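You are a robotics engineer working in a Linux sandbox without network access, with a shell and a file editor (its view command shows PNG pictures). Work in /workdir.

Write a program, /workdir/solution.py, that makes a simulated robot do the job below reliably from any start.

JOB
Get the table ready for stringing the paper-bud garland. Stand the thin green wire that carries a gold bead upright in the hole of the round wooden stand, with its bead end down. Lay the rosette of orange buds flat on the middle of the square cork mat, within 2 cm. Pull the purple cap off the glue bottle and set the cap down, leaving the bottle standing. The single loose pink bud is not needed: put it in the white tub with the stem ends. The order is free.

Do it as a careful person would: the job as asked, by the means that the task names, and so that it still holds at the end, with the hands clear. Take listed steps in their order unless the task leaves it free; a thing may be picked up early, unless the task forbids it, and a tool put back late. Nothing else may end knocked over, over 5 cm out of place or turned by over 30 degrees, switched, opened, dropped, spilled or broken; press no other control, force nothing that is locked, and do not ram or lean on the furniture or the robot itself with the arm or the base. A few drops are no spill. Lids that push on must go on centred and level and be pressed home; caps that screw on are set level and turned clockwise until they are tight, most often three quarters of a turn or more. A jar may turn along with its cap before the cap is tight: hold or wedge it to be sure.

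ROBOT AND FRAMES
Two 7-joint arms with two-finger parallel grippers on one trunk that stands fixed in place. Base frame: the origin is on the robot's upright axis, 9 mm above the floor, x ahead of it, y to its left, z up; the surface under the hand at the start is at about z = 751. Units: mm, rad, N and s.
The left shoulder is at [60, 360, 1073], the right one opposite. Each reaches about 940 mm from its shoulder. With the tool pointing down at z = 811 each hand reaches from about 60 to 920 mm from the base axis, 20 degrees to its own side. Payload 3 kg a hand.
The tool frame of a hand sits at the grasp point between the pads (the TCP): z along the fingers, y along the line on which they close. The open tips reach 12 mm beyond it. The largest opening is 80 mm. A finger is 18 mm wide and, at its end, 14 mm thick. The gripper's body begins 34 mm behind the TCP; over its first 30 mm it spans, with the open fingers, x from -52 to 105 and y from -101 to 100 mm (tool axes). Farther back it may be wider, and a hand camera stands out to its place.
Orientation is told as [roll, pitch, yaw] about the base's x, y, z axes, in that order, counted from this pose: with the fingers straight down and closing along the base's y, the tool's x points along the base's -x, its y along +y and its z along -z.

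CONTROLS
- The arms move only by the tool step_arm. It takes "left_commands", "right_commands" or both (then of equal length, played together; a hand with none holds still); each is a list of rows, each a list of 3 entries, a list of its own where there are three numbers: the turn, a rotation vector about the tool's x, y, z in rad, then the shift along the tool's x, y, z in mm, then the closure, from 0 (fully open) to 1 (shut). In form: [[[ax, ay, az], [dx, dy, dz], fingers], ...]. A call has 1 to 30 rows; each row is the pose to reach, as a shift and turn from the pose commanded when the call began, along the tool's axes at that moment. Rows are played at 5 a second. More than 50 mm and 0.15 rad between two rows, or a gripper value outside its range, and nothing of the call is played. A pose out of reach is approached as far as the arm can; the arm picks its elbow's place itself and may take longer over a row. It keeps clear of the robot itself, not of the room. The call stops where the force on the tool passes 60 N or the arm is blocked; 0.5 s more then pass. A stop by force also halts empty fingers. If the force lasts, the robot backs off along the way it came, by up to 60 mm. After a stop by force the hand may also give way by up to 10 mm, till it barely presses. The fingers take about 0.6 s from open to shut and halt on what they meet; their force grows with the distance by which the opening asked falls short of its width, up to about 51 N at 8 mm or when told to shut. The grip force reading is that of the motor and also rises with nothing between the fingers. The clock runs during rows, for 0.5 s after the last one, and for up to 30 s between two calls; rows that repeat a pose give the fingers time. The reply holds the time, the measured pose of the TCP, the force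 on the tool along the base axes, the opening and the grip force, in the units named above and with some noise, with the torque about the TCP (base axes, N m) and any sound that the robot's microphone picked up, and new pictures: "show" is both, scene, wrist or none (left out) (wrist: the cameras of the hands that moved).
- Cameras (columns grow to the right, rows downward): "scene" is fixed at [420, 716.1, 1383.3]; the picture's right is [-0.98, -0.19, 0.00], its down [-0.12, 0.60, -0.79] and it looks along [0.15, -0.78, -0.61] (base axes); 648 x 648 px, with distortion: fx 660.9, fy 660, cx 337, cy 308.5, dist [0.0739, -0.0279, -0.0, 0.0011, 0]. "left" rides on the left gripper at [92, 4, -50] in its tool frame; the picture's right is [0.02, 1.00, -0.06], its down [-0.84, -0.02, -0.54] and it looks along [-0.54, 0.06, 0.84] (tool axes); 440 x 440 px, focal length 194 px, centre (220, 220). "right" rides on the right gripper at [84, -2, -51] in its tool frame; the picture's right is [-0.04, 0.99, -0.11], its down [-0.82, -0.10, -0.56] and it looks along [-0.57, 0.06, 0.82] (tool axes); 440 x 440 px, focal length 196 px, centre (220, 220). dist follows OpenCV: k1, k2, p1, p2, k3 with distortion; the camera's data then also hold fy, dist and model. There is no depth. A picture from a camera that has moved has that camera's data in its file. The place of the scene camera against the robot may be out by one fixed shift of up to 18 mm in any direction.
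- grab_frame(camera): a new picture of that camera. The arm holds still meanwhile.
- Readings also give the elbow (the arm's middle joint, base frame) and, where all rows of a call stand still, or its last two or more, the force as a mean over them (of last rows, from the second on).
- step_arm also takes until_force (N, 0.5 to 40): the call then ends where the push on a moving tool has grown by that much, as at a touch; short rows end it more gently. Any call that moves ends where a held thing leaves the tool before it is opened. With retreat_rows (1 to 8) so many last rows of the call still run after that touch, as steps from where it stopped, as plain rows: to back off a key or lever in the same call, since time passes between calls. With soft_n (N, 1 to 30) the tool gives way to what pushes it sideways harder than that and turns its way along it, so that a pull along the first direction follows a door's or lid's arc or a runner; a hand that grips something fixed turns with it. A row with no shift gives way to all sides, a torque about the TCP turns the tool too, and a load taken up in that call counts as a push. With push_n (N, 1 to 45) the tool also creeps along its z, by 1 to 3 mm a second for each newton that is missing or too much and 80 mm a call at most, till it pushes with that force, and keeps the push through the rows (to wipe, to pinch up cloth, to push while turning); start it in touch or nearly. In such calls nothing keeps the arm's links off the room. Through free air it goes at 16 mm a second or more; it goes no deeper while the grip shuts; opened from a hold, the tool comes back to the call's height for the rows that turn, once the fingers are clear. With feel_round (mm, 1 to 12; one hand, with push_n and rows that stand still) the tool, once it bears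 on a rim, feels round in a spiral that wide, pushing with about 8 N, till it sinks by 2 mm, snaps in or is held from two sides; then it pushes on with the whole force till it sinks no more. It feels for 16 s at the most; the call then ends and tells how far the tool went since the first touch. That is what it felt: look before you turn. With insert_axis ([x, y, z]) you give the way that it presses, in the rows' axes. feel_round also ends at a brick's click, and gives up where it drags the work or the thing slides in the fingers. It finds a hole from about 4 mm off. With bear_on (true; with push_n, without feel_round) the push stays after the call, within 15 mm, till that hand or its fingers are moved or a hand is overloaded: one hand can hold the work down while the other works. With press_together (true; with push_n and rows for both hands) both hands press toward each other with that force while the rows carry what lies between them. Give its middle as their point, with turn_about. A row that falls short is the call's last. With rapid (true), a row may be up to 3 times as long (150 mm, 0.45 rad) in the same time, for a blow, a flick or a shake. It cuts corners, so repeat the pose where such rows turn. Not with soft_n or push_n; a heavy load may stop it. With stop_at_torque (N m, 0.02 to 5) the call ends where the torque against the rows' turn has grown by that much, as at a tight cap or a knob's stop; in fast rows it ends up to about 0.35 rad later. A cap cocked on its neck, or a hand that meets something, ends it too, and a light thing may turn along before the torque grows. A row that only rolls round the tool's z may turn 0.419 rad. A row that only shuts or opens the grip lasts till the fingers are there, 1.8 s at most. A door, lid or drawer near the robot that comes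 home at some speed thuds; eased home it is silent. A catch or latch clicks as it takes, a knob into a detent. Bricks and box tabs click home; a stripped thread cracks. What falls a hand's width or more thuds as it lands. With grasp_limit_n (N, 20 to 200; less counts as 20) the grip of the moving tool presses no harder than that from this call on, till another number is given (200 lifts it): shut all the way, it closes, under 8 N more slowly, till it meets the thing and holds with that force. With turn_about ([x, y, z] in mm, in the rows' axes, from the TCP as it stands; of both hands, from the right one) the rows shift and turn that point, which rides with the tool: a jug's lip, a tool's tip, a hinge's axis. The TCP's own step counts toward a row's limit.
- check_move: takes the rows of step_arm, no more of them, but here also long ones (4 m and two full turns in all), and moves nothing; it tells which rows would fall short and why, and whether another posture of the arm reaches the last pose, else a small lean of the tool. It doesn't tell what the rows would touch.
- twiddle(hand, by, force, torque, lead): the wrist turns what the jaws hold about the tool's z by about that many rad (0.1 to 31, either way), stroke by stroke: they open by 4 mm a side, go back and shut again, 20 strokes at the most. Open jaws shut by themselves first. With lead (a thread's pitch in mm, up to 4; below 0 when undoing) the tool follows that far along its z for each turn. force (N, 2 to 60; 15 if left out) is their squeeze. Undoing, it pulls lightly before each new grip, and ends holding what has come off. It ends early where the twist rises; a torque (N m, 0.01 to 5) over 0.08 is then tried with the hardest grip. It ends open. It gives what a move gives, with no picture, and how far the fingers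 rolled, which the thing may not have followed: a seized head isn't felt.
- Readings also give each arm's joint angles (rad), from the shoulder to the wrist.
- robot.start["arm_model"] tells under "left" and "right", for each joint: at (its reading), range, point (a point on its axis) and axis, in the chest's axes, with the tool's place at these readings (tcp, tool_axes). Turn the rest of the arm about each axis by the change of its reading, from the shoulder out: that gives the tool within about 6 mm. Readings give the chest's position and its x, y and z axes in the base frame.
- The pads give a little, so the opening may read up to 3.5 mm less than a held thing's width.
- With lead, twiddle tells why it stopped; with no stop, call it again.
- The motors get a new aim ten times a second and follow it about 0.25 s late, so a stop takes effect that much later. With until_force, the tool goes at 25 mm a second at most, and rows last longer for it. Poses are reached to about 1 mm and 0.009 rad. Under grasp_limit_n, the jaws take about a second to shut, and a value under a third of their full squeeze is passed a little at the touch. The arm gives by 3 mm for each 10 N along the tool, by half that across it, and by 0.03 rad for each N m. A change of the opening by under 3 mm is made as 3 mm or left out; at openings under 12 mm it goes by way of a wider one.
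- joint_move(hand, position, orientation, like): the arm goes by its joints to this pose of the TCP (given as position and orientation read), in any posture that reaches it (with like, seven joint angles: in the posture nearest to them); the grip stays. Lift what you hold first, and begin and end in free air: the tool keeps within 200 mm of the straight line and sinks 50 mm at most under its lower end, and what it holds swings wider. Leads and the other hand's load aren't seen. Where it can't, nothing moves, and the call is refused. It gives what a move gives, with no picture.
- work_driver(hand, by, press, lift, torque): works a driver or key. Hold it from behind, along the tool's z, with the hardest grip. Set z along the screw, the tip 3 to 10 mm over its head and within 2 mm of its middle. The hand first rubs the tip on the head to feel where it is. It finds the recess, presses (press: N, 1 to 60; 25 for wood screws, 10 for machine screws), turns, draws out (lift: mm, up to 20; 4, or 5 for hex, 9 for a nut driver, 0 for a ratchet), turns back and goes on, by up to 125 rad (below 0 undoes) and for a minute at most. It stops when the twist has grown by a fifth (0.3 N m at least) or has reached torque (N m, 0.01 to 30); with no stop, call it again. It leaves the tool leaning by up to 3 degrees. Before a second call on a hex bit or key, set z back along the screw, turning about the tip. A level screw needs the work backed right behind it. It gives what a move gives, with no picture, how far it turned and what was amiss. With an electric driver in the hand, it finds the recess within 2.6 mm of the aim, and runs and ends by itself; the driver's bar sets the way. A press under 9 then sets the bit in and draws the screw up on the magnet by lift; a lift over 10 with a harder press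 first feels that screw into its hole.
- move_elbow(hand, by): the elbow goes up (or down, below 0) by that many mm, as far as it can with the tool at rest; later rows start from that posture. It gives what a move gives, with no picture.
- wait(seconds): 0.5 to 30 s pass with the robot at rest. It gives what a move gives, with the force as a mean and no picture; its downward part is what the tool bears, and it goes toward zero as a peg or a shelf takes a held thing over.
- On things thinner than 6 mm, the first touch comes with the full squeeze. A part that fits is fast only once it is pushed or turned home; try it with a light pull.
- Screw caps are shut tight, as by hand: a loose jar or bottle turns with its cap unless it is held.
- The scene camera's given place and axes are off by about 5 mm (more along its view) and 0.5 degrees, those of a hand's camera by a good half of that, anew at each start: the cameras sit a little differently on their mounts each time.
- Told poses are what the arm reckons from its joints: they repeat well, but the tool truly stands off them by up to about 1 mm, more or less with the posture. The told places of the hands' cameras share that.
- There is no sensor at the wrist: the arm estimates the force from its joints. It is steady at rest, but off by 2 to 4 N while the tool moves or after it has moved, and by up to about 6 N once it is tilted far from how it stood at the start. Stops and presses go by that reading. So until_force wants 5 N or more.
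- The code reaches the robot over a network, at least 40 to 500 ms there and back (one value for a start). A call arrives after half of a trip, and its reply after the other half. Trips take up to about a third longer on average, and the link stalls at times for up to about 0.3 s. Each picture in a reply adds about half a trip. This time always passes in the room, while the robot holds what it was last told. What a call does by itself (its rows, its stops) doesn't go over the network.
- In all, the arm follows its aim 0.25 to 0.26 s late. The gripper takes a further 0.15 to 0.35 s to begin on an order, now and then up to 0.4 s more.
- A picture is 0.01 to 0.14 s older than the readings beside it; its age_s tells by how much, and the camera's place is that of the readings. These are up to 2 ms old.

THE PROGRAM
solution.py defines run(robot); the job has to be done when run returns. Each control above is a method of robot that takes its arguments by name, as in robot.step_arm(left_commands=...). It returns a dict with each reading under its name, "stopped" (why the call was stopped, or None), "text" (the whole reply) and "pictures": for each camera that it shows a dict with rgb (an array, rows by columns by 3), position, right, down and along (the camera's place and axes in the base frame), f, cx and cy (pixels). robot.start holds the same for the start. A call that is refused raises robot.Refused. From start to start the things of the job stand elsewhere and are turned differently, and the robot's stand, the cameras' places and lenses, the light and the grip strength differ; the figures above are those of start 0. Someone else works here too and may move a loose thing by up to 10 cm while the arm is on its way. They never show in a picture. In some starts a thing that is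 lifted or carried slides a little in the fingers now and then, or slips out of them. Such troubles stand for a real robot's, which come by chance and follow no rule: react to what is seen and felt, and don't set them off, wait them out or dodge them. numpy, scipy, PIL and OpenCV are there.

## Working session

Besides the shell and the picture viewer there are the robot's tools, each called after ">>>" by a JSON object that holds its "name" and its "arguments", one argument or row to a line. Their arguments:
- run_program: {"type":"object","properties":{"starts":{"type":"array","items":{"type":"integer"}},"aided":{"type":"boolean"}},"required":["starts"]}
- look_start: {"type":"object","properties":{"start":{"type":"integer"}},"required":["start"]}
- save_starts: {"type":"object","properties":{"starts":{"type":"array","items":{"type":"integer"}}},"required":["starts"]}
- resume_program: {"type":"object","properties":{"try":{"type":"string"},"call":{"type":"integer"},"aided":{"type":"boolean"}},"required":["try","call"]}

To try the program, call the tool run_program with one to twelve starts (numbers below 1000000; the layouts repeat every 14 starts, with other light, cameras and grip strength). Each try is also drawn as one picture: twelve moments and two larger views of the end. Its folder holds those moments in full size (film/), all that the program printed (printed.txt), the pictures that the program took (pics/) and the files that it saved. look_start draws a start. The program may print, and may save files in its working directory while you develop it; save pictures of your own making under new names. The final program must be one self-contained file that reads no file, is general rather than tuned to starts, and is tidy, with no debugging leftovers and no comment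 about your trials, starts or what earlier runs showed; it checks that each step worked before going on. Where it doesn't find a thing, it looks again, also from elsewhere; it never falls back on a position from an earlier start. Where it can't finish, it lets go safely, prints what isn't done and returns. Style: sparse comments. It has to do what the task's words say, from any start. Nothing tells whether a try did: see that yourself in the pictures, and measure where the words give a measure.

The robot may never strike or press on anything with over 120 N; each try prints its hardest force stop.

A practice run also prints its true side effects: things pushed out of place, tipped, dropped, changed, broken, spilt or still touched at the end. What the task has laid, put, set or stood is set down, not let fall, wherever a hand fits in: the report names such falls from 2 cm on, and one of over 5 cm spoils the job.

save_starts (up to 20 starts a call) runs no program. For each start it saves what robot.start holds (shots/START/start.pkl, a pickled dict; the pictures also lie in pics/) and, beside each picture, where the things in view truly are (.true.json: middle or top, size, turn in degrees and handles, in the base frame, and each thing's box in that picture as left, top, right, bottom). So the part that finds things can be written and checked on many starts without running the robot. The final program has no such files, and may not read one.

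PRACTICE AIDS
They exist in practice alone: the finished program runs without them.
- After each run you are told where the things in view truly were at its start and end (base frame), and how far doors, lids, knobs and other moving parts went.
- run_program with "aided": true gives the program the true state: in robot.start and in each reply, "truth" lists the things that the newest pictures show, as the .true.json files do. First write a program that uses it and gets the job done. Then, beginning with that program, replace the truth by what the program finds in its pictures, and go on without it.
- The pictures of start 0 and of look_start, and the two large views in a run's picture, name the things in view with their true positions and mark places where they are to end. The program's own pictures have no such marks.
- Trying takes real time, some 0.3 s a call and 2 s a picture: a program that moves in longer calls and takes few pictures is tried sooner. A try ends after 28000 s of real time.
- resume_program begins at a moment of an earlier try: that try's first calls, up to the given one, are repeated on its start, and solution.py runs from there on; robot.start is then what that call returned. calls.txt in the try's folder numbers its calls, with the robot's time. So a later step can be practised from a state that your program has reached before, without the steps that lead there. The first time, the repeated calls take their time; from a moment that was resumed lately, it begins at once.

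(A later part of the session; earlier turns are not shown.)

View /workdir/view/a.png

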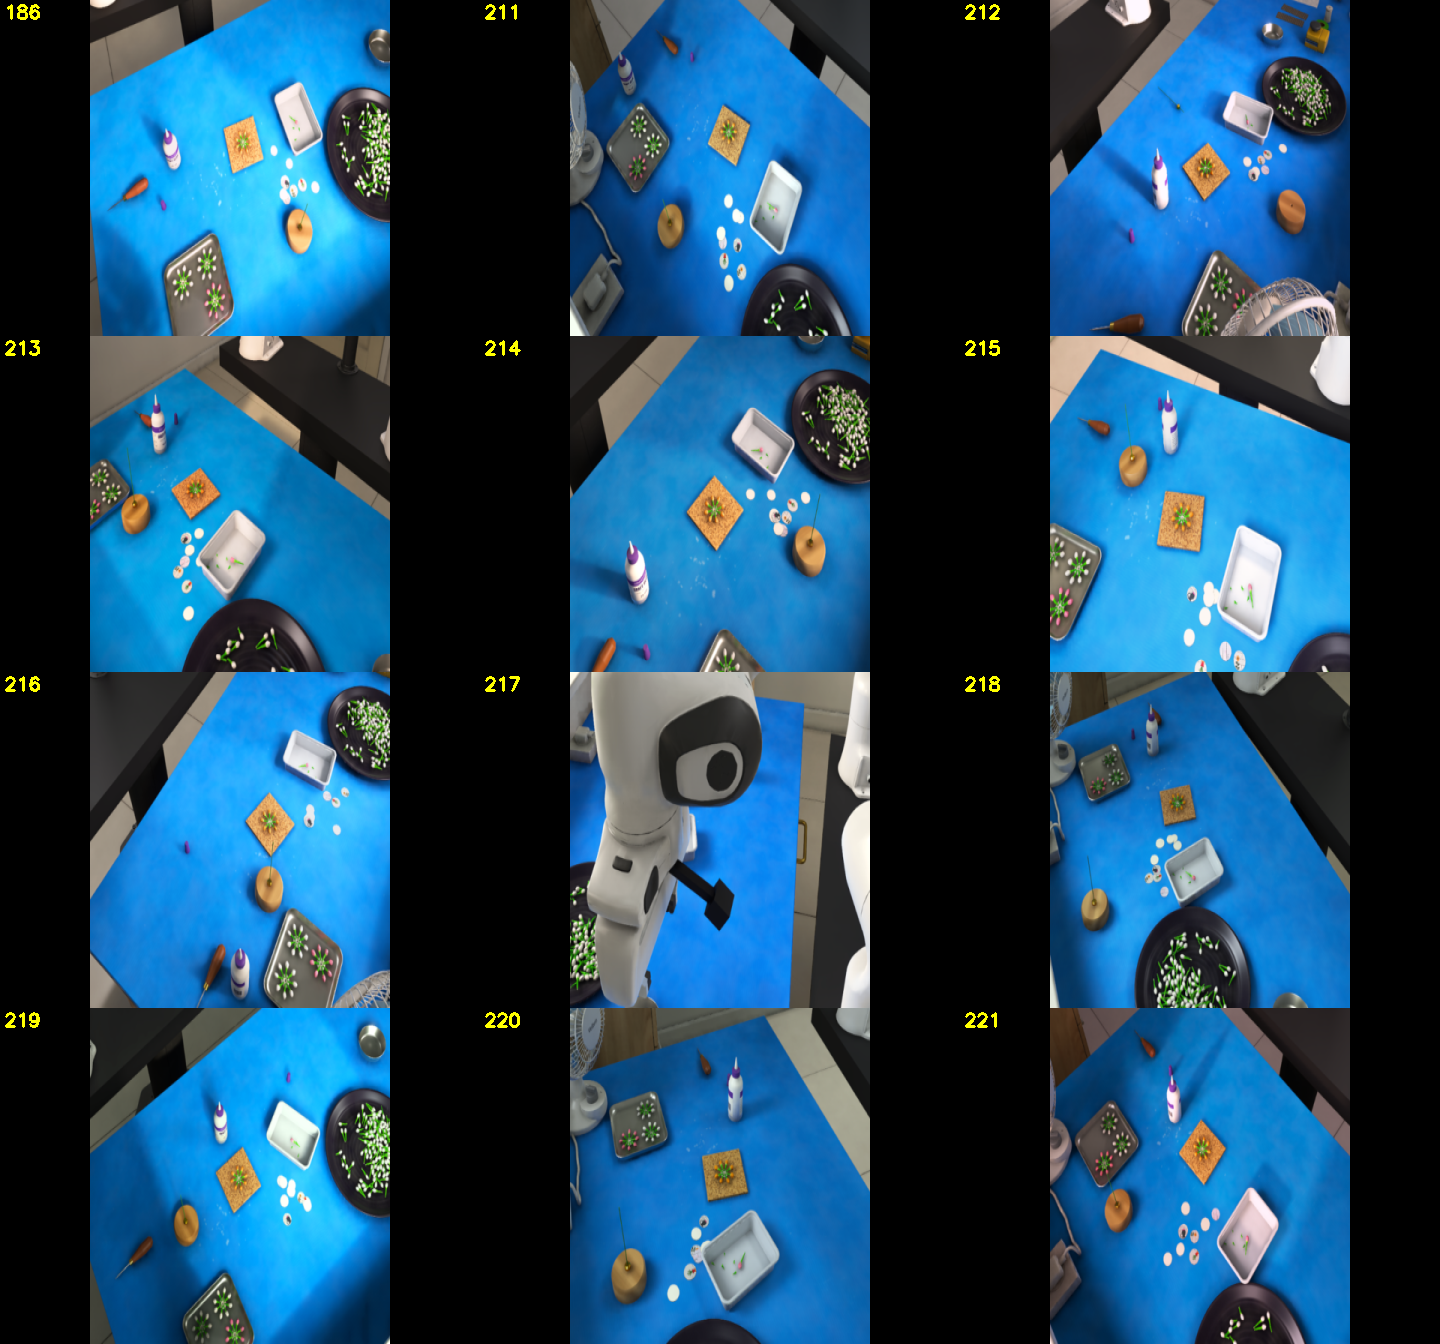

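View /workdir/view/b.png

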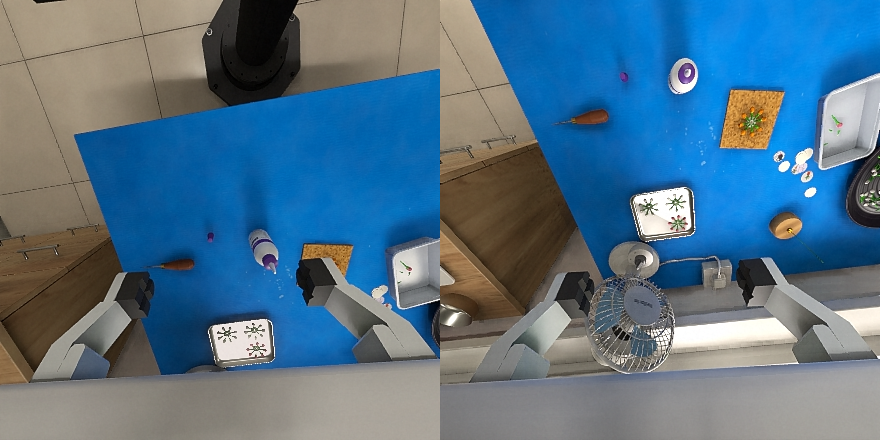

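>>> {"name": "run_program", "arguments": {
  "starts": [212,222,223,224,225,226,227,228,229,230,231,232],
  "aided": false
}}

```text
start 212: the program ran to its end; ended at 502 s after 310 calls; force stops 0; side effects: none; picture: runs/069_start212/film.png
truly, at the start (base frame, mm): garland wire middle [465.0, 61.0, 771.0], turned -105.0 degrees; wire stand middle [912.0, -39.0, 780.0], turned 3.0 degrees; bud rosette middle [372.0, -15.0, 771.0], turned 68.0 degrees; cork mat top [672.0, -60.0, 772.0], turned -114.0 degrees; glue bottle middle [717.0, -255.0, 828.0], turned -129.0 degrees; dyed paper bud middle [598.0, 367.0, 769.0], turned 126.0 degrees; white tub middle [729.0, 119.0, 782.0], turned -86.0 degrees; glue cap middle [717.0, -255.0, 882.0], turned -129.0 degrees; awl middle [639.0, -398.0, 774.0], turned -148.0 degrees; medium-stemmed paper bud middle [767.0, 271.0, 774.0], turned 55.0 degrees; bud rosette middle [804.0, -303.0, 775.0], turned -77.0 degrees; long-stemmed paper bud middle [785.0, 253.0, 774.0], turned -19.0 degrees; desk fan vanes middle [944.0, -368.0, 957.0], turned to 0.0 degrees (shut 0.0, open 180.0); bud rosette middle [808.0, -238.0, 775.0], turned -94.0 degrees; medium-stemmed paper bud middle [789.0, 260.0, 774.0], turned -39.0 degrees; cork mat middle [672.0, -60.0, 769.0], turned -111.0 degrees
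truly, at the end (base frame, mm): garland wire middle [911.0, -73.0, 841.0], turned 113.0 degrees; wire stand middle [912.0, -72.0, 780.0], turned 4.0 degrees; bud rosette middle [672.0, -60.0, 777.0], turned 36.0 degrees; cork mat top [672.0, -60.0, 772.0], turned -114.0 degrees; glue bottle middle [714.0, -256.0, 828.0], turned -130.0 degrees; dyed paper bud middle [722.0, 130.0, 770.0], turned 123.0 degrees; white tub middle [728.0, 119.0, 782.0], turned -86.0 degrees; glue cap middle [580.0, -279.0, 778.0], turned -160.0 degrees; awl middle [640.0, -399.0, 774.0], turned -149.0 degrees; steel dish middle [691.0, 485.0, 779.0], turned -94.0 degrees
truly, parts that move: desk fan vanes turns from 0 (shut) to 180 (open) degrees: 0 at the start, 0 to 0 on the way, 0 at the end; thread drawer slides from 0 (shut) to 300 (open) mm: 0 at the start, 0 to 0 on the way, 0 at the end; paper drawer slides from 0 (shut) to 300 (open) mm: 57.4 at the start, 57.4 to 57.4 on the way, 57.4 at the end; desk fan speed dial turns from 0 (shut) to 120 (open) degrees: 0 at the start, 0 to 0 on the way, 0 at the end
Could not pull the cap off and set it down: the bottle slid in the fingers.
The table is ready.

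start 222: the program ran to its end; ended at 407 s after 287 calls; force stops 0; side effects: none; picture: runs/069_start222/film.png
truly, at the start (base frame, mm): garland wire middle [464.0, 136.0, 765.0], turned -89.0 degrees; wire stand middle [851.0, 52.0, 775.0], turned -100.0 degrees; bud rosette middle [443.0, 11.0, 765.0], turned 97.0 degrees; cork mat top [658.0, 70.0, 767.0], turned -76.0 degrees; glue bottle middle [752.0, -287.0, 823.0], turned 159.0 degrees; dyed paper bud middle [394.0, 450.0, 763.0], turned 47.0 degrees; white tub middle [673.0, 289.0, 777.0], turned -93.0 degrees; glue cap middle [752.0, -287.0, 877.0], turned 159.0 degrees; awl middle [661.0, -258.0, 768.0], turned -84.0 degrees; medium-stemmed paper bud middle [712.0, 421.0, 768.0], turned 66.0 degrees; long-stemmed paper bud middle [733.0, 407.0, 768.0], turned -8.0 degrees; medium-stemmed paper bud middle [735.0, 414.0, 768.0], turned -28.0 degrees; medium-stemmed paper bud middle [722.0, 467.0, 769.0], turned -64.0 degrees; short-stemmed paper bud middle [759.0, 371.0, 769.0], turned -102.0 degrees; medium-stemmed paper bud middle [715.0, 494.0, 769.0], turned -34.0 degrees; long-stemmed paper bud middle [730.0, 470.0, 768.0], turned 140.0 degrees
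truly, at the end (base frame, mm): garland wire middle [851.0, 52.0, 835.0], turned 44.0 degrees; wire stand middle [851.0, 52.0, 775.0], turned -100.0 degrees; bud rosette middle [656.0, 72.0, 771.0], turned 91.0 degrees; cork mat top [657.0, 70.0, 767.0], turned -76.0 degrees; glue bottle middle [752.0, -284.0, 823.0], turned 159.0 degrees; dyed paper bud middle [684.0, 295.0, 765.0], turned 29.0 degrees; white tub middle [673.0, 289.0, 777.0], turned -93.0 degrees; steel dish middle [598.0, 617.0, 775.0], turned -84.0 degrees; medium-stemmed paper bud middle [715.0, 494.0, 769.0], turned -34.0 degrees
truly, parts that move: desk fan vanes turns from 0 (shut) to 180 (open) degrees: 0 at the start, 0 to 0 on the way, 0 at the end; thread drawer slides from 0 (shut) to 300 (open) mm: 0 at the start, 0 to 0 on the way, 0 at the end; desk fan speed dial turns from 0 (shut) to 120 (open) degrees: 0 at the start, 0 to 0 on the way, 0 at the end
The table is ready.

start 223: the program ran to its end; ended at 451 s after 261 calls; force stops 0; side effects: none; picture: runs/069_start223/film.png
truly, at the start (base frame, mm): garland wire middle [303.0, -11.0, 772.0], turned -79.0 degrees; wire stand middle [516.0, -205.0, 782.0], turned 60.0 degrees; bud rosette middle [345.0, -230.0, 772.0], turned 97.0 degrees; cork mat top [506.0, -81.0, 774.0], turned -92.0 degrees; glue bottle middle [807.0, -136.0, 830.0], turned -83.0 degrees; dyed paper bud middle [507.0, 204.0, 770.0], turned -50.0 degrees; white tub middle [541.0, 100.0, 784.0], turned -69.0 degrees; awl middle [470.0, -387.0, 775.0], turned -38.0 degrees; bud rosette middle [663.0, -330.0, 776.0], turned -74.0 degrees; bud rosette middle [663.0, -264.0, 776.0], turned -91.0 degrees; desk fan vanes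 middle [807.0, -386.0, 958.0], turned to 0.0 degrees (shut 0.0, open 180.0); steel tray middle [693.0, -297.0, 775.0], turned -91.0 degrees; cork mat middle [506.0, -81.0, 771.0], turned -89.0 degrees; medium-stemmed paper bud middle [592.0, 242.0, 775.0], turned 59.0 degrees; long-stemmed paper bud middle [611.0, 225.0, 775.0], turned -15.0 degrees; bud rosette middle [723.0, -266.0, 776.0], turned -57.0 degrees
truly, at the end (base frame, mm): garland wire middle [517.0, -204.0, 842.0], turned 74.0 degrees; wire stand middle [517.0, -205.0, 782.0], turned 60.0 degrees; bud rosette middle [506.0, -82.0, 778.0], turned 105.0 degrees; cork mat top [506.0, -81.0, 774.0], turned -92.0 degrees; glue bottle middle [808.0, -136.0, 830.0], turned -83.0 degrees; dyed paper bud middle [544.0, 90.0, 771.0], turned -70.0 degrees; white tub middle [542.0, 100.0, 784.0], turned -69.0 degrees; awl middle [470.0, -387.0, 775.0], turned -38.0 degrees; punch button middle [652.0, 523.0, 812.0], slid to -0.0 (shut 0.0, open 8.0); disc punch middle [666.0, 523.0, 788.0], turned -91.0 degrees; medium-stemmed paper bud middle [604.0, 314.0, 775.0], turned -41.0 degrees; long-stemmed paper bud middle [614.0, 340.0, 776.0], turned -163.0 degrees; long-stemmed paper bud middle [613.0, 335.0, 776.0], turned -176.0 degrees; long-stemmed paper bud middle [635.0, 347.0, 775.0], turned -111.0 degrees; medium-stemmed paper bud middle [629.0, 324.0, 782.0], turned -121.0 degrees; long-stemmed paper bud middle [635.0, 340.0, 779.0], turned -132.0 degrees
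truly, parts that move: desk fan vanes turns from 0 (shut) to 180 (open) degrees: 0 at the start, 0 to 0 on the way, 0 at the end; punch button slides from 0 (shut) to 8 (open) mm: -0 at the start, -0 to -0 on the way, -0 at the end; desk fan speed dial turns from 0 (shut) to 120 (open) degrees: 0 at the start, 0 to 0 on the way, 0 at the end
The table is ready.

start 224: the program ran to its end; ended at 679 s after 425 calls; force stops 0; side effects: none; picture: runs/069_start224/film.png
truly, at the start (base frame, mm): garland wire middle [477.0, 67.0, 755.0], turned -72.0 degrees; wire stand middle [920.0, -62.0, 765.0], turned 115.0 degrees; bud rosette middle [568.0, -70.0, 755.0], turned -78.0 degrees; cork mat top [670.0, -25.0, 757.0], turned -91.0 degrees; glue bottle middle [809.0, -97.0, 813.0], turned 62.0 degrees; dyed paper bud middle [493.0, 314.0, 754.0], turned -68.0 degrees; white tub middle [713.0, 153.0, 767.0], turned -98.0 degrees; awl middle [618.0, -356.0, 758.0], turned -92.0 degrees; glue cap middle [809.0, -97.0, 867.0], turned 62.0 degrees; medium-stemmed paper bud middle [769.0, 307.0, 759.0], turned 57.0 degrees; long-stemmed paper bud middle [788.0, 290.0, 758.0], turned -17.0 degrees; medium-stemmed paper bud middle [792.0, 297.0, 759.0], turned -37.0 degrees; medium-stemmed paper bud middle [787.0, 352.0, 759.0], turned -72.0 degrees; medium-stemmed paper bud middle [784.0, 379.0, 759.0], turned -43.0 degrees; long-stemmed paper bud middle [795.0, 354.0, 758.0], turned 131.0 degrees; medium-stemmed paper bud middle [798.0, 369.0, 758.0], turned -60.0 degrees
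truly, at the end (base frame, mm): garland wire middle [915.0, -88.0, 826.0], turned 78.0 degrees; wire stand middle [916.0, -88.0, 765.0], turned 111.0 degrees; bud rosette middle [670.0, -25.0, 761.0], turned -62.0 degrees; cork mat top [670.0, -25.0, 757.0], turned -91.0 degrees; glue bottle middle [809.0, -96.0, 813.0], turned 62.0 degrees; dyed paper bud middle [718.0, 143.0, 756.0], turned -67.0 degrees; white tub middle [713.0, 153.0, 767.0], turned -98.0 degrees; awl middle [618.0, -356.0, 758.0], turned -92.0 degrees; steel dish middle [686.0, 518.0, 764.0], turned -92.0 degrees
truly, parts that move: desk fan vanes turns from 0 (shut) to 180 (open) degrees: 0 at the start, 0 to 0 on the way, 0 at the end; desk fan speed dial turns from 0 (shut) to 120 (open) degrees: 0 at the start, 0 to 0 on the way, 0 at the end
Could not put the bottle back: the bottle slid in the fingers.
The table is ready.

start 225: the program ran to its end; ended at 502 s after 323 calls; force stops 0; side effects: none; picture: runs/069_start225/film.png
truly, at the start (base frame, mm): garland wire middle [426.0, 105.0, 768.0], turned -102.0 degrees; wire stand middle [857.0, 15.0, 778.0], turned -86.0 degrees; bud rosette middle [391.0, -43.0, 768.0], turned 36.0 degrees; cork mat top [612.0, 15.0, 770.0], turned -79.0 degrees; glue bottle middle [749.0, -305.0, 826.0], turned 161.0 degrees; dyed paper bud middle [428.0, 307.0, 767.0], turned -49.0 degrees; white tub middle [639.0, 212.0, 780.0], turned -80.0 degrees; glue cap middle [749.0, -305.0, 880.0], turned 161.0 degrees; awl middle [588.0, -311.0, 772.0], turned -89.0 degrees; long-stemmed paper bud middle [719.0, 344.0, 772.0], turned -13.0 degrees; medium-stemmed paper bud middle [723.0, 351.0, 772.0], turned -33.0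 degrees; white card disc middle [716.0, 148.0, 764.0], turned -89.0 degrees; white card disc middle [720.0, 138.0, 765.0], turned -89.0 degrees; short-stemmed paper bud middle [764.0, 302.0, 772.0], turned 153.0 degrees; white card disc middle [715.0, 103.0, 765.0], turned -48.0 degrees; printed card disc middle [757.0, 173.0, 764.0], turned -64.0 degrees
truly, at the end (base frame, mm): garland wire middle [858.0, 14.0, 839.0], turned 50.0 degrees; wire stand middle [858.0, 14.0, 778.0], turned -86.0 degrees; bud rosette middle [611.0, 15.0, 774.0], turned 71.0 degrees; cork mat top [613.0, 15.0, 770.0], turned -79.0 degrees; glue bottle middle [749.0, -303.0, 826.0], turned 165.0 degrees; dyed paper bud middle [641.0, 202.0, 768.0], turned -80.0 degrees; white tub middle [639.0, 212.0, 780.0], turned -80.0 degrees; steel dish middle [604.0, 566.0, 779.0], turned -89.0 degrees; awl middle [588.0, -311.0, 772.0], turned -89.0 degrees; medium-stemmed paper bud middle [709.0, 433.0, 772.0], turned -39.0 degrees; glue cap middle [518.0, -201.0, 776.0], turned 59.0 degrees
truly, parts that move: desk fan vanes turns from 0 (shut) to 180 (open) degrees: 0 at the start, 0 to 0 on the way, 0 at the end; paper drawer slides from 0 (shut) to 300 (open) mm: 0 at the start, 0 to 0 on the way, 0 at the end; thread drawer slides from 0 (shut) to 300 (open) mm: 0 at the start, 0 to 0 on the way, 0 at the end; desk fan speed dial turns from 0 (shut) to 120 (open) degrees: 0 at the start, 0 to 0 on the way, 0 at the end
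Could not pull the cap off and set it down: the bottle slid in the fingers.
Could not pull the cap off and set it down: the right hand stopped (right hand): the held thing left the tool.
The table is ready.

start 226: the program ran to its end; ended at 588 s after 303 calls; force stops 0; side effects: none; picture: runs/069_start226/film.png
truly, at the start (base frame, mm): garland wire middle [465.0, 61.0, 771.0], turned -105.0 degrees; wire stand middle [912.0, -39.0, 780.0], turned 3.0 degrees; bud rosette middle [372.0, -15.0, 771.0], turned 68.0 degrees; cork mat top [672.0, -60.0, 772.0], turned -114.0 degrees; glue bottle middle [717.0, -254.0, 828.0], turned -129.0 degrees; dyed paper bud middle [598.0, 368.0, 769.0], turned 126.0 degrees; white tub middle [729.0, 119.0, 782.0], turned -86.0 degrees; glue cap middle [717.0, -254.0, 882.0], turned -129.0 degrees; awl middle [639.0, -397.0, 774.0], turned -148.0 degrees; bud rosette middle [804.0, -303.0, 775.0], turned -77.0 degrees; bud rosette middle [808.0, -237.0, 775.0], turned -94.0 degrees; medium-stemmed paper bud middle [766.0, 272.0, 774.0], turned 55.0 degrees; long-stemmed paper bud middle [785.0, 254.0, 774.0], turned -19.0 degrees; desk fan vanes middle [944.0, -368.0, 957.0], turned to 0.0 degrees (shut 0.0, open 180.0); medium-stemmed paper bud middle [789.0, 260.0, 774.0], turned -39.0 degrees; short-stemmed paper bud middle [804.0, 214.0, 775.0], turned -113.0 degrees
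truly, at the end (base frame, mm): garland wire middle [909.0, -62.0, 841.0], turned 124.0 degrees; wire stand middle [909.0, -62.0, 780.0], turned 11.0 degrees; bud rosette middle [672.0, -60.0, 777.0], turned 37.0 degrees; cork mat top [671.0, -60.0, 772.0], turned -114.0 degrees; glue bottle middle [716.0, -257.0, 828.0], turned -128.0 degrees; dyed paper bud middle [721.0, 132.0, 770.0], turned 125.0 degrees; white tub middle [729.0, 119.0, 782.0], turned -86.0 degrees; glue cap middle [580.0, -282.0, 778.0], turned -174.0 degrees; awl middle [640.0, -398.0, 774.0], turned -149.0 degrees; steel dish middle [691.0, 485.0, 779.0], turned -94.0 degrees
truly, parts that move: desk fan vanes turns from 0 (shut) to 180 (open) degrees: 0 at the start, 0 to 0 on the way, 0 at the end; thread drawer slides from 0 (shut) to 300 (open) mm: 0 at the start, 0 to 0 on the way, 0 at the end; paper drawer slides from 0 (shut) to 300 (open) mm: 57.4 at the start, 57.4 to 57.4 on the way, 57.4 at the end; desk fan speed dial turns from 0 (shut) to 120 (open) degrees: 0 at the start, 0 to 0 on the way, 0 at the end
The table is ready.

start 227: the program ran to its end; ended at 310 s after 197 calls; force stops 0; side effects: none; picture: runs/069_start227/film.png
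truly, at the start (base frame, mm): garland wire middle [456.0, 92.0, 769.0], turned -104.0 degrees; wire stand middle [825.0, -27.0, 779.0], turned 11.0 degrees; bud rosette middle [592.0, -114.0, 769.0], turned 45.0 degrees; cork mat top [670.0, 22.0, 771.0], turned -95.0 degrees; glue bottle middle [672.0, -166.0, 827.0], turned -162.0 degrees; dyed paper bud middle [496.0, 396.0, 767.0], turned 109.0 degrees; white tub middle [699.0, 212.0, 781.0], turned -82.0 degrees; glue cap middle [672.0, -166.0, 880.0], turned -162.0 degrees; medium-stemmed paper bud middle [725.0, 370.0, 772.0], turned 65.0 degrees; awl middle [661.0, -308.0, 772.0], turned -85.0 degrees; long-stemmed paper bud middle [746.0, 355.0, 772.0], turned -9.0 degrees; white card disc middle [756.0, 159.0, 765.0], turned -85.0 degrees; white card disc middle [723.0, 109.0, 765.0], turned -83.0 degrees; medium-stemmed paper bud middle [749.0, 362.0, 772.0], turned -29.0 degrees; short-stemmed paper bud middle [771.0, 319.0, 773.0], turned -103.0 degrees; white card disc middle [762.0, 123.0, 765.0], turned -92.0 degrees
truly, at the end (base frame, mm): garland wire middle [826.0, -28.0, 839.0], turned 40.0 degrees; wire stand middle [826.0, -27.0, 779.0], turned 11.0 degrees; bud rosette middle [670.0, 23.0, 775.0], turned 59.0 degrees; cork mat top [670.0, 22.0, 771.0], turned -95.0 degrees; glue bottle middle [673.0, -167.0, 827.0], turned -162.0 degrees; dyed paper bud middle [692.0, 224.0, 768.0], turned 130.0 degrees; white tub middle [699.0, 212.0, 781.0], turned -82.0 degrees; steel dish middle [615.0, 568.0, 777.0], turned -85.0 degrees
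truly, parts that move: desk fan vanes turns from 0 (shut) to 180 (open) degrees: 0 at the start, 0 to 0 on the way, 0 at the end; desk fan speed dial turns from 0 (shut) to 120 (open) degrees: 0 at the start, 0 to 0 on the way, 0 at the end
The table is ready.

start 228: the program ran to its end; ended at 373 s after 228 calls; force stops 0; side effects: none; picture: runs/069_start228/film.png
truly, at the start (base frame, mm): garland wire middle [486.0, 53.0, 770.0], turned -86.0 degrees; wire stand middle [915.0, 20.0, 780.0], turned -117.0 degrees; bud rosette middle [449.0, -54.0, 770.0], turned 6.0 degrees; cork mat top [690.0, -24.0, 772.0], turned -98.0 degrees; glue bottle middle [643.0, -230.0, 828.0], turned 83.0 degrees; dyed paper bud middle [601.0, 242.0, 769.0], turned -126.0 degrees; white tub middle [713.0, 152.0, 782.0], turned -90.0 degrees; glue cap middle [643.0, -230.0, 882.0], turned 83.0 degrees; awl middle [661.0, -370.0, 774.0], turned -88.0 degrees; medium-stemmed paper bud middle [762.0, 303.0, 774.0], turned 62.0 degrees; long-stemmed paper bud middle [782.0, 287.0, 774.0], turned -12.0 degrees; medium-stemmed paper bud middle [786.0, 294.0, 774.0], turned -32.0 degrees; medium-stemmed paper bud middle [776.0, 348.0, 774.0], turned -68.0 degrees; medium-stemmed paper bud middle [771.0, 375.0, 774.0], turned -38.0 degrees; cork mat middle [690.0, -24.0, 769.0], turned -95.0 degrees; steel dish middle [663.0, 506.0, 780.0], turned -88.0 degrees
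truly, at the end (base frame, mm): garland wire middle [909.0, 49.0, 841.0], turned 126.0 degrees; wire stand middle [909.0, 49.0, 780.0], turned -112.0 degrees; bud rosette middle [689.0, -23.0, 776.0], turned 8.0 degrees; cork mat top [690.0, -24.0, 772.0], turned -98.0 degrees; glue bottle middle [643.0, -229.0, 828.0], turned 83.0 degrees; dyed paper bud middle [700.0, 145.0, 770.0], turned -151.0 degrees; white tub middle [713.0, 152.0, 782.0], turned -90.0 degrees; steel dish middle [663.0, 506.0, 780.0], turned -88.0 degrees; awl middle [661.0, -370.0, 774.0], turned -88.0 degrees
truly, parts that move: desk fan vanes turns from 0 (shut) to 180 (open) degrees: 0 at the start, 0 to 0 on the way, 0 at the end; desk fan speed dial turns from 0 (shut) to 120 (open) degrees: 0 at the start, 0 to 0 on the way, 0 at the end
The table is ready.

start 229: the program ran to its end; ended at 278 s after 177 calls; force stops 0; side effects: none; picture: runs/069_start229/film.png
truly, at the start (base frame, mm): garland wire middle [403.0, 131.0, 772.0], turned -84.0 degrees; wire stand middle [585.0, -78.0, 782.0], turned -19.0 degrees; bud rosette middle [356.0, 35.0, 772.0], turned 160.0 degrees; cork mat top [617.0, 85.0, 774.0], turned -73.0 degrees; glue bottle middle [493.0, -19.0, 830.0], turned -78.0 degrees; dyed paper bud middle [522.0, 290.0, 770.0], turned -30.0 degrees; white tub middle [649.0, 270.0, 784.0], turned -87.0 degrees; glue cap middle [493.0, -19.0, 884.0], turned -78.0 degrees; awl middle [550.0, -246.0, 775.0], turned -88.0 degrees; bud rosette middle [798.0, -141.0, 776.0], turned -67.0 degrees; bud rosette middle [791.0, -75.0, 776.0], turned -84.0 degrees; stem end middle [665.0, 272.0, 770.0], turned -5.0 degrees; stem end middle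 [655.0, 255.0, 770.0], turned -125.0 degrees; cork mat middle [617.0, 85.0, 771.0], turned -70.0 degrees; stem end middle [681.0, 252.0, 770.0], turned 98.0 degrees; steel tray middle [824.0, -105.0, 775.0], turned -84.0 degrees
truly, at the end (base frame, mm): garland wire middle [585.0, -77.0, 842.0], turned 158.0 degrees; wire stand middle [586.0, -78.0, 782.0], turned -19.0 degrees; bud rosette middle [617.0, 86.0, 778.0], turned 154.0 degrees; cork mat top [617.0, 85.0, 774.0], turned -73.0 degrees; glue bottle middle [493.0, -20.0, 830.0], turned -78.0 degrees; dyed paper bud middle [657.0, 276.0, 772.0], turned 33.0 degrees; white tub middle [648.0, 270.0, 784.0], turned -87.0 degrees; medium-stemmed paper bud middle [665.0, 511.0, 776.0], turned -15.0 degrees; long-stemmed paper bud middle [662.0, 539.0, 776.0], turned -136.0 degrees; long-stemmed paper bud middle [664.0, 534.0, 776.0], turned -149.0 degrees; medium-stemmed paper bud middle [681.0, 489.0, 776.0], turned -44.0 degrees; medium-stemmed paper bud middle [683.0, 508.0, 775.0], turned -32.0 degrees; medium-stemmed paper bud middle [683.0, 532.0, 782.0], turned -94.0 degrees; long-stemmed paper bud middle [678.0, 554.0, 775.0], turned -84.0 degrees; medium-stemmed paper bud middle [690.0, 512.0, 775.0], turned -36.0 degrees; long-stemmed paper bud middle [697.0, 544.0, 780.0], turned 34.0 degrees
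truly, parts that move: desk fan vanes turns from 0 (shut) to 180 (open) degrees: 0 at the start, 0 to 0 on the way, 0 at the end; thread drawer slides from 0 (shut) to 300 (open) mm: 36.1 at the start, 36.1 to 36.1 on the way, 36.1 at the end
The table is ready.

start 230: the program ran to its end; ended at 421 s after 267 calls; force stops 0; side effects: none; picture: runs/069_start230/film.png
truly, at the start (base frame, mm): garland wire middle [397.0, 49.0, 759.0], turned -74.0 degrees; wire stand middle [686.0, -168.0, 769.0], turned -90.0 degrees; bud rosette middle [448.0, -36.0, 759.0], turned -100.0 degrees; cork mat top [620.0, -48.0, 761.0], turned -107.0 degrees; glue bottle middle [704.0, -327.0, 817.0], turned -87.0 degrees; dyed paper bud middle [526.0, 229.0, 757.0], turned -129.0 degrees; white tub middle [651.0, 140.0, 771.0], turned -83.0 degrees; glue cap middle [704.0, -327.0, 870.0], turned -87.0 degrees; awl middle [644.0, -368.0, 762.0], turned -92.0 degrees; printed card disc middle [730.0, 103.0, 755.0], turned -76.0 degrees; white card disc middle [702.0, 46.0, 755.0], turned -123.0 degrees; white card disc middle [709.0, 32.0, 755.0], turned -116.0 degrees; short-stemmed paper bud middle [731.0, 247.0, 763.0], turned -107.0 degrees; white card disc middle [708.0, 21.0, 756.0], turned -116.0 degrees; printed card disc middle [758.0, 103.0, 755.0], turned -88.0 degrees; printed card disc middle [710.0, 17.0, 757.0], turned -116.0 degrees
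truly, at the end (base frame, mm): garland wire middle [686.0, -168.0, 829.0], turned -1.0 degrees; wire stand middle [686.0, -168.0, 769.0], turned -90.0 degrees; bud rosette middle [620.0, -47.0, 765.0], turned -91.0 degrees; cork mat top [620.0, -48.0, 761.0], turned -107.0 degrees; glue bottle middle [704.0, -330.0, 817.0], turned -87.0 degrees; dyed paper bud middle [639.0, 132.0, 758.0], turned -143.0 degrees; white tub middle [651.0, 140.0, 771.0], turned -83.0 degrees; steel dish middle [589.0, 504.0, 769.0], turned -88.0 degrees; glue cap middle [520.0, -281.0, 767.0], turned -86.0 degrees; printed card strip middle [610.0, 655.0, 755.0], turned -84.0 degrees; awl middle [643.0, -368.0, 762.0], turned -91.0 degrees; printed card strip middle [610.0, 710.0, 755.0], turned -91.0 degrees; punch button middle [734.0, 584.0, 799.0], slid to -0.0 (shut 0.0, open 8.0)
truly, parts that move: desk fan vanes turns from 0 (shut) to 180 (open) degrees: 0 at the start, 0 to 0 on the way, 0 at the end; punch button slides from 0 (shut) to 8 (open) mm: -0 at the start, -0 to -0 on the way, -0 at the end; desk fan speed dial turns from 0 (shut) to 120 (open) degrees: 0 at the start, 0 to 0 on the way, 0 at the end
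The table is ready.

start 231: the program ran to its end; ended at 341 s after 201 calls; force stops 0; side effects: none; picture: runs/069_start231/film.png
truly, at the start (base frame, mm): garland wire middle [348.0, -32.0, 770.0], turned -99.0 degrees; wire stand middle [793.0, -48.0, 780.0], turned 8.0 degrees; bud rosette middle [403.0, -100.0, 770.0], turned -151.0 degrees; cork mat top [561.0, -119.0, 772.0], turned -74.0 degrees; glue bottle middle [470.0, -207.0, 828.0], turned 87.0 degrees; dyed paper bud middle [451.0, 142.0, 768.0], turned -69.0 degrees; white tub middle [574.0, 59.0, 782.0], turned -66.0 degrees; glue cap middle [470.0, -207.0, 881.0], turned 87.0 degrees; awl middle [472.0, -431.0, 773.0], turned -35.0 degrees; cork mat middle [561.0, -119.0, 769.0], turned -71.0 degrees; bud rosette middle [726.0, -271.0, 774.0], turned -86.0 degrees; bud rosette middle [732.0, -336.0, 774.0], turned -69.0 degrees; steel tray middle [758.0, -301.0, 773.0], turned -86.0 degrees; desk fan vanes middle [880.0, -379.0, 957.0], turned to 0.0 degrees (shut 0.0, open 180.0); bud rosette middle [785.0, -267.0, 774.0], turned -52.0 degrees; printed card disc middle [653.0, 84.0, 766.0], turned -81.0 degrees
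truly, at the end (base frame, mm): garland wire middle [793.0, -49.0, 840.0], turned 18.0 degrees; wire stand middle [793.0, -49.0, 780.0], turned 8.0 degrees; bud rosette middle [561.0, -119.0, 776.0], turned -148.0 degrees; cork mat top [561.0, -119.0, 772.0], turned -74.0 degrees; glue bottle middle [471.0, -207.0, 828.0], turned 87.0 degrees; dyed paper bud middle [572.0, 49.0, 770.0], turned -97.0 degrees; white tub middle [575.0, 59.0, 782.0], turned -66.0 degrees; awl middle [472.0, -431.0, 773.0], turned -35.0 degrees; steel dish middle [496.0, 417.0, 779.0], turned -58.0 degrees; punch button middle [642.0, 512.0, 810.0], slid to -0.0 (shut 0.0, open 8.0); glue cap middle [501.0, -301.0, 778.0], turned 93.0 degrees; disc punch middle [657.0, 514.0, 786.0], turned -86.0 degrees; medium-stemmed paper bud middle [626.0, 353.0, 774.0], turned -109.0 degrees; medium-stemmed paper bud middle [629.0, 348.0, 773.0], turned -125.0 degrees; medium-stemmed paper bud middle [642.0, 352.0, 778.0], turned 30.0 degrees; long-stemmed paper bud middle [614.0, 324.0, 775.0], turned -159.0 degrees
truly, parts that move: desk fan vanes turns from 0 (shut) to 180 (open) degrees: 0 at the start, 0 to 0 on the way, 0 at the end; punch button slides from 0 (shut) to 8 (open) mm: -0 at the start, -0 to -0 on the way, -0 at the end; thread drawer slides from 0 (shut) to 300 (open) mm: 28 at the start, 28 to 28 on the way, 28 at the end
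The table is ready.

start 232: the program ran to its end; ended at 308 s after 179 calls; force stops 0; side effects: none; picture: runs/069_start232/film.png
truly, at the start (base frame, mm): garland wire middle [353.0, 48.0, 770.0], turned -102.0 degrees; wire stand middle [892.0, 59.0, 780.0], turned -121.0 degrees; bud rosette middle [381.0, 126.0, 770.0], turned -54.0 degrees; cork mat top [573.0, -63.0, 772.0], turned -111.0 degrees; glue bottle middle [562.0, -259.0, 828.0], turned 0.0 degrees; dyed paper bud middle [409.0, 233.0, 768.0], turned -37.0 degrees; white tub middle [627.0, 129.0, 782.0], turned -92.0 degrees; glue cap middle [562.0, -259.0, 881.0], turned 0.0 degrees; short-stemmed paper bud middle [649.0, 281.0, 774.0], turned -148.0 degrees; short-stemmed paper bud middle [663.0, 264.0, 774.0], turned 113.0 degrees; short-stemmed paper bud middle [668.0, 271.0, 773.0], turned -59.0 degrees; short-stemmed paper bud middle [680.0, 253.0, 775.0], turned -47.0 degrees; short-stemmed paper bud middle [685.0, 246.0, 774.0], turned 83.0 degrees; long-stemmed paper bud middle [656.0, 325.0, 773.0], turned -54.0 degrees; short-stemmed paper bud middle [690.0, 266.0, 774.0], turned -125.0 degrees; medium-stemmed paper bud middle [663.0, 328.0, 773.0], turned -74.0 degrees
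truly, at the end (base frame, mm): garland wire middle [893.0, 59.0, 840.0], turned 53.0 degrees; wire stand middle [892.0, 58.0, 780.0], turned -122.0 degrees; bud rosette middle [573.0, -61.0, 776.0], turned -36.0 degrees; cork mat top [573.0, -63.0, 772.0], turned -111.0 degrees; glue bottle middle [561.0, -260.0, 828.0], turned 0.0 degrees; dyed paper bud middle [633.0, 115.0, 771.0], turned -63.0 degrees; white tub middle [627.0, 129.0, 782.0], turned -92.0 degrees; awl middle [496.0, -387.0, 773.0], turned -93.0 degrees; steel dish middle [583.0, 485.0, 779.0], turned -93.0 degrees; glue cap middle [600.0, -341.0, 778.0], turned 0.0 degrees; printed card strip middle [617.0, 634.0, 766.0], turned -89.0 degrees; medium-stemmed paper bud middle [651.0, 350.0, 773.0], turned 20.0 degrees; printed card strip middle [622.0, 688.0, 766.0], turned -96.0 degrees; long-stemmed paper bud middle [656.0, 325.0, 773.0], turned -54.0 degrees; punch button middle [734.0, 552.0, 810.0], slid to -0.0 (shut 0.0, open 8.0); medium-stemmed paper bud middle [663.0, 328.0, 773.0], turned -74.0 degrees
truly, parts that move: desk fan vanes turns from 0 (shut) to 180 (open) degrees: 0 at the start, 0 to 0 on the way, 0 at the end; punch button slides from 0 (shut) to 8 (open) mm: -0 at the start, -0 to -0 on the way, -0 at the end; desk fan speed dial turns from 0 (shut) to 120 (open) degrees: 0 at the start, 0 to 0 on the way, 0 at the end
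The table is ready.
```

View /workdir/view/a.png

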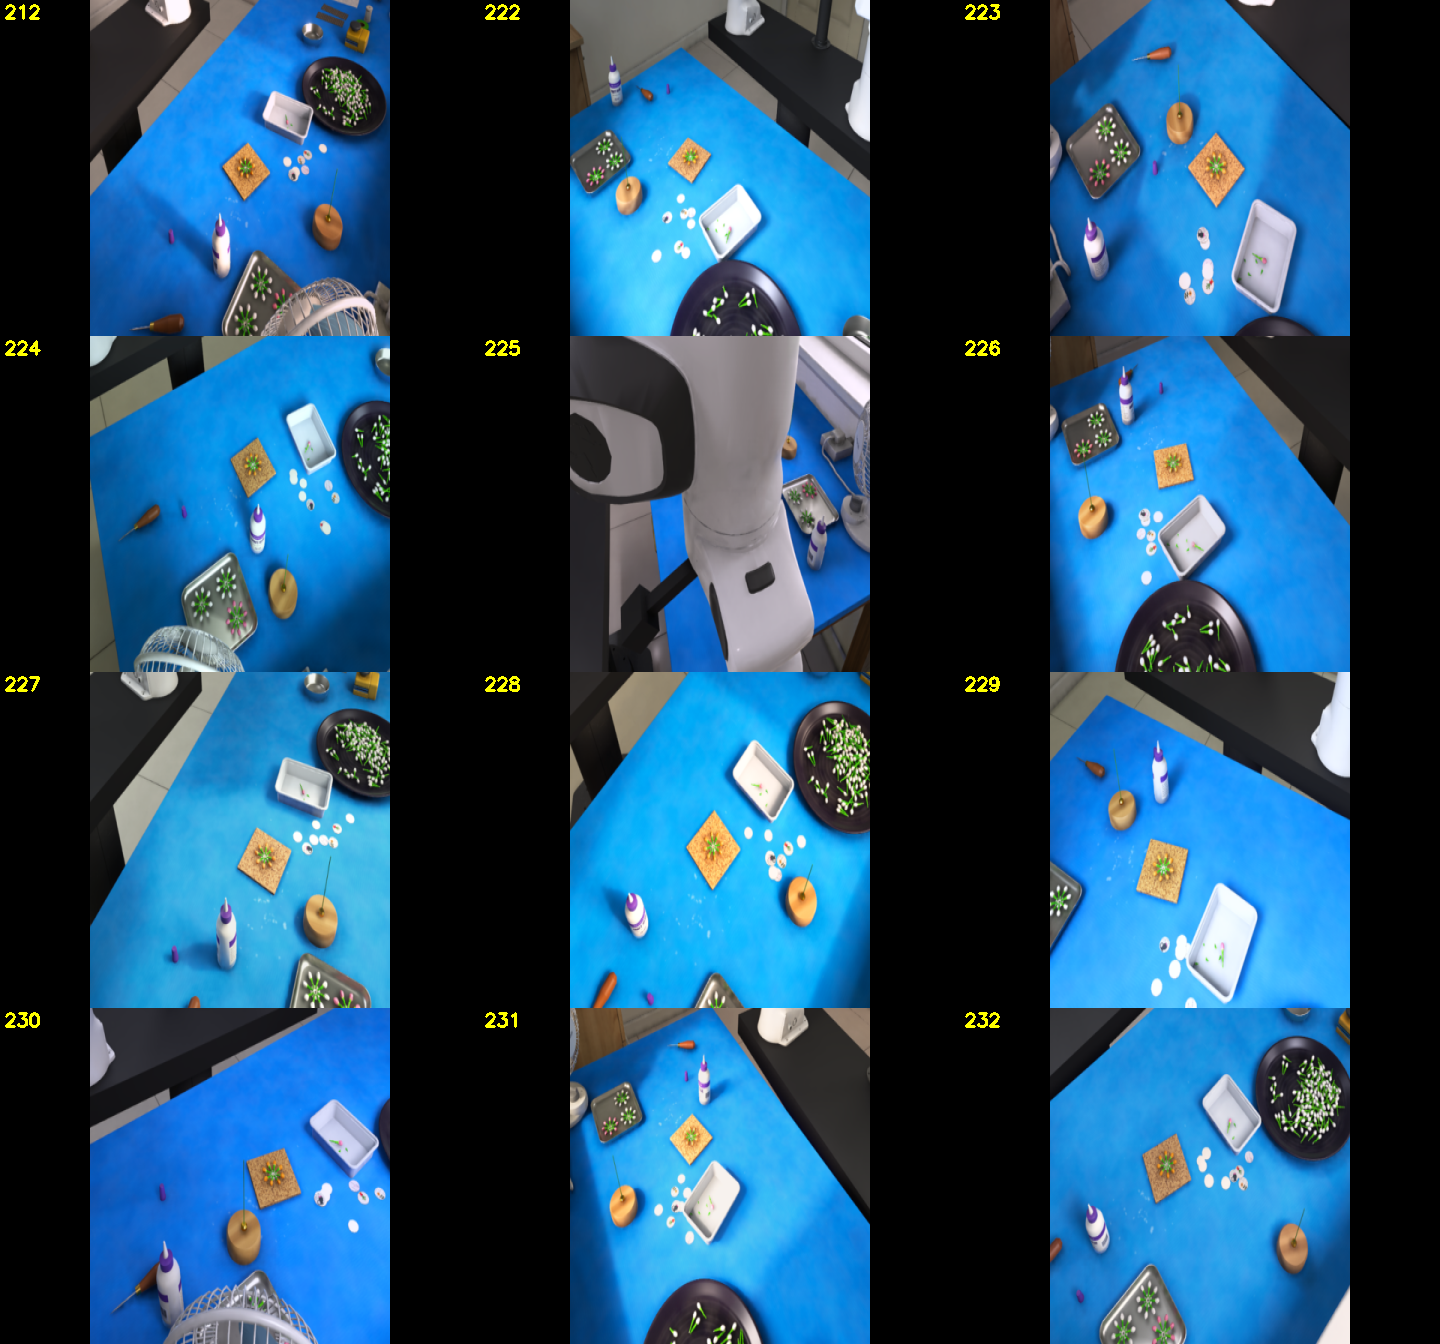

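View /workdir/runs/069_start225/film.png

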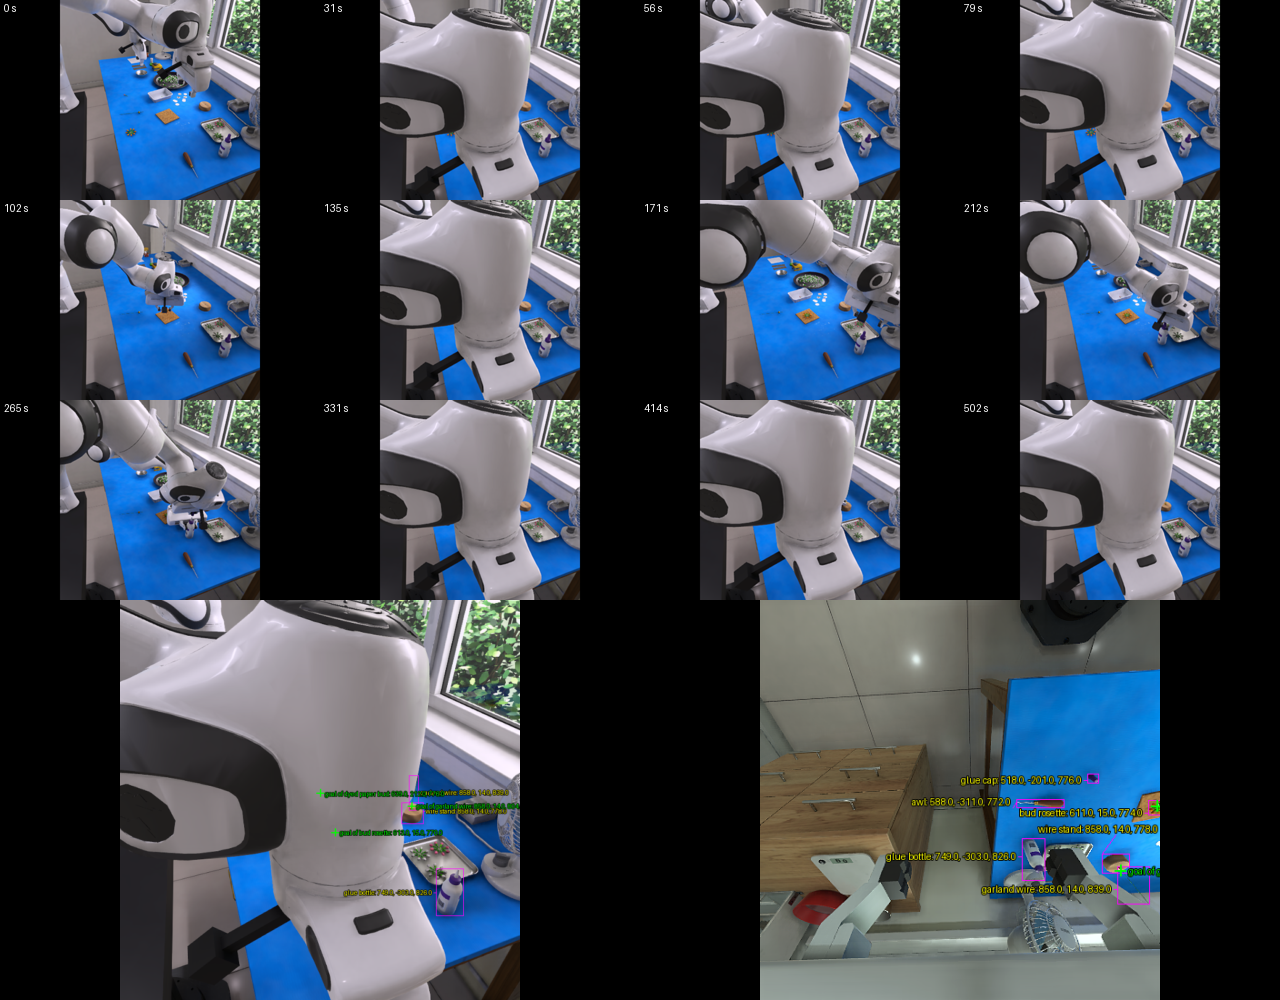

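```bash
cd /workdir && python - <<'EOF'
import glob,cv2,numpy as np
f=sorted(glob.glob('runs/069_start229/pics/*.png'))[-4:]
cv2.imwrite('view/b.png',np.hstack([cv2.imread(x) for x in f if 'right' in x]))
EOF
```

```text
(no output)
```

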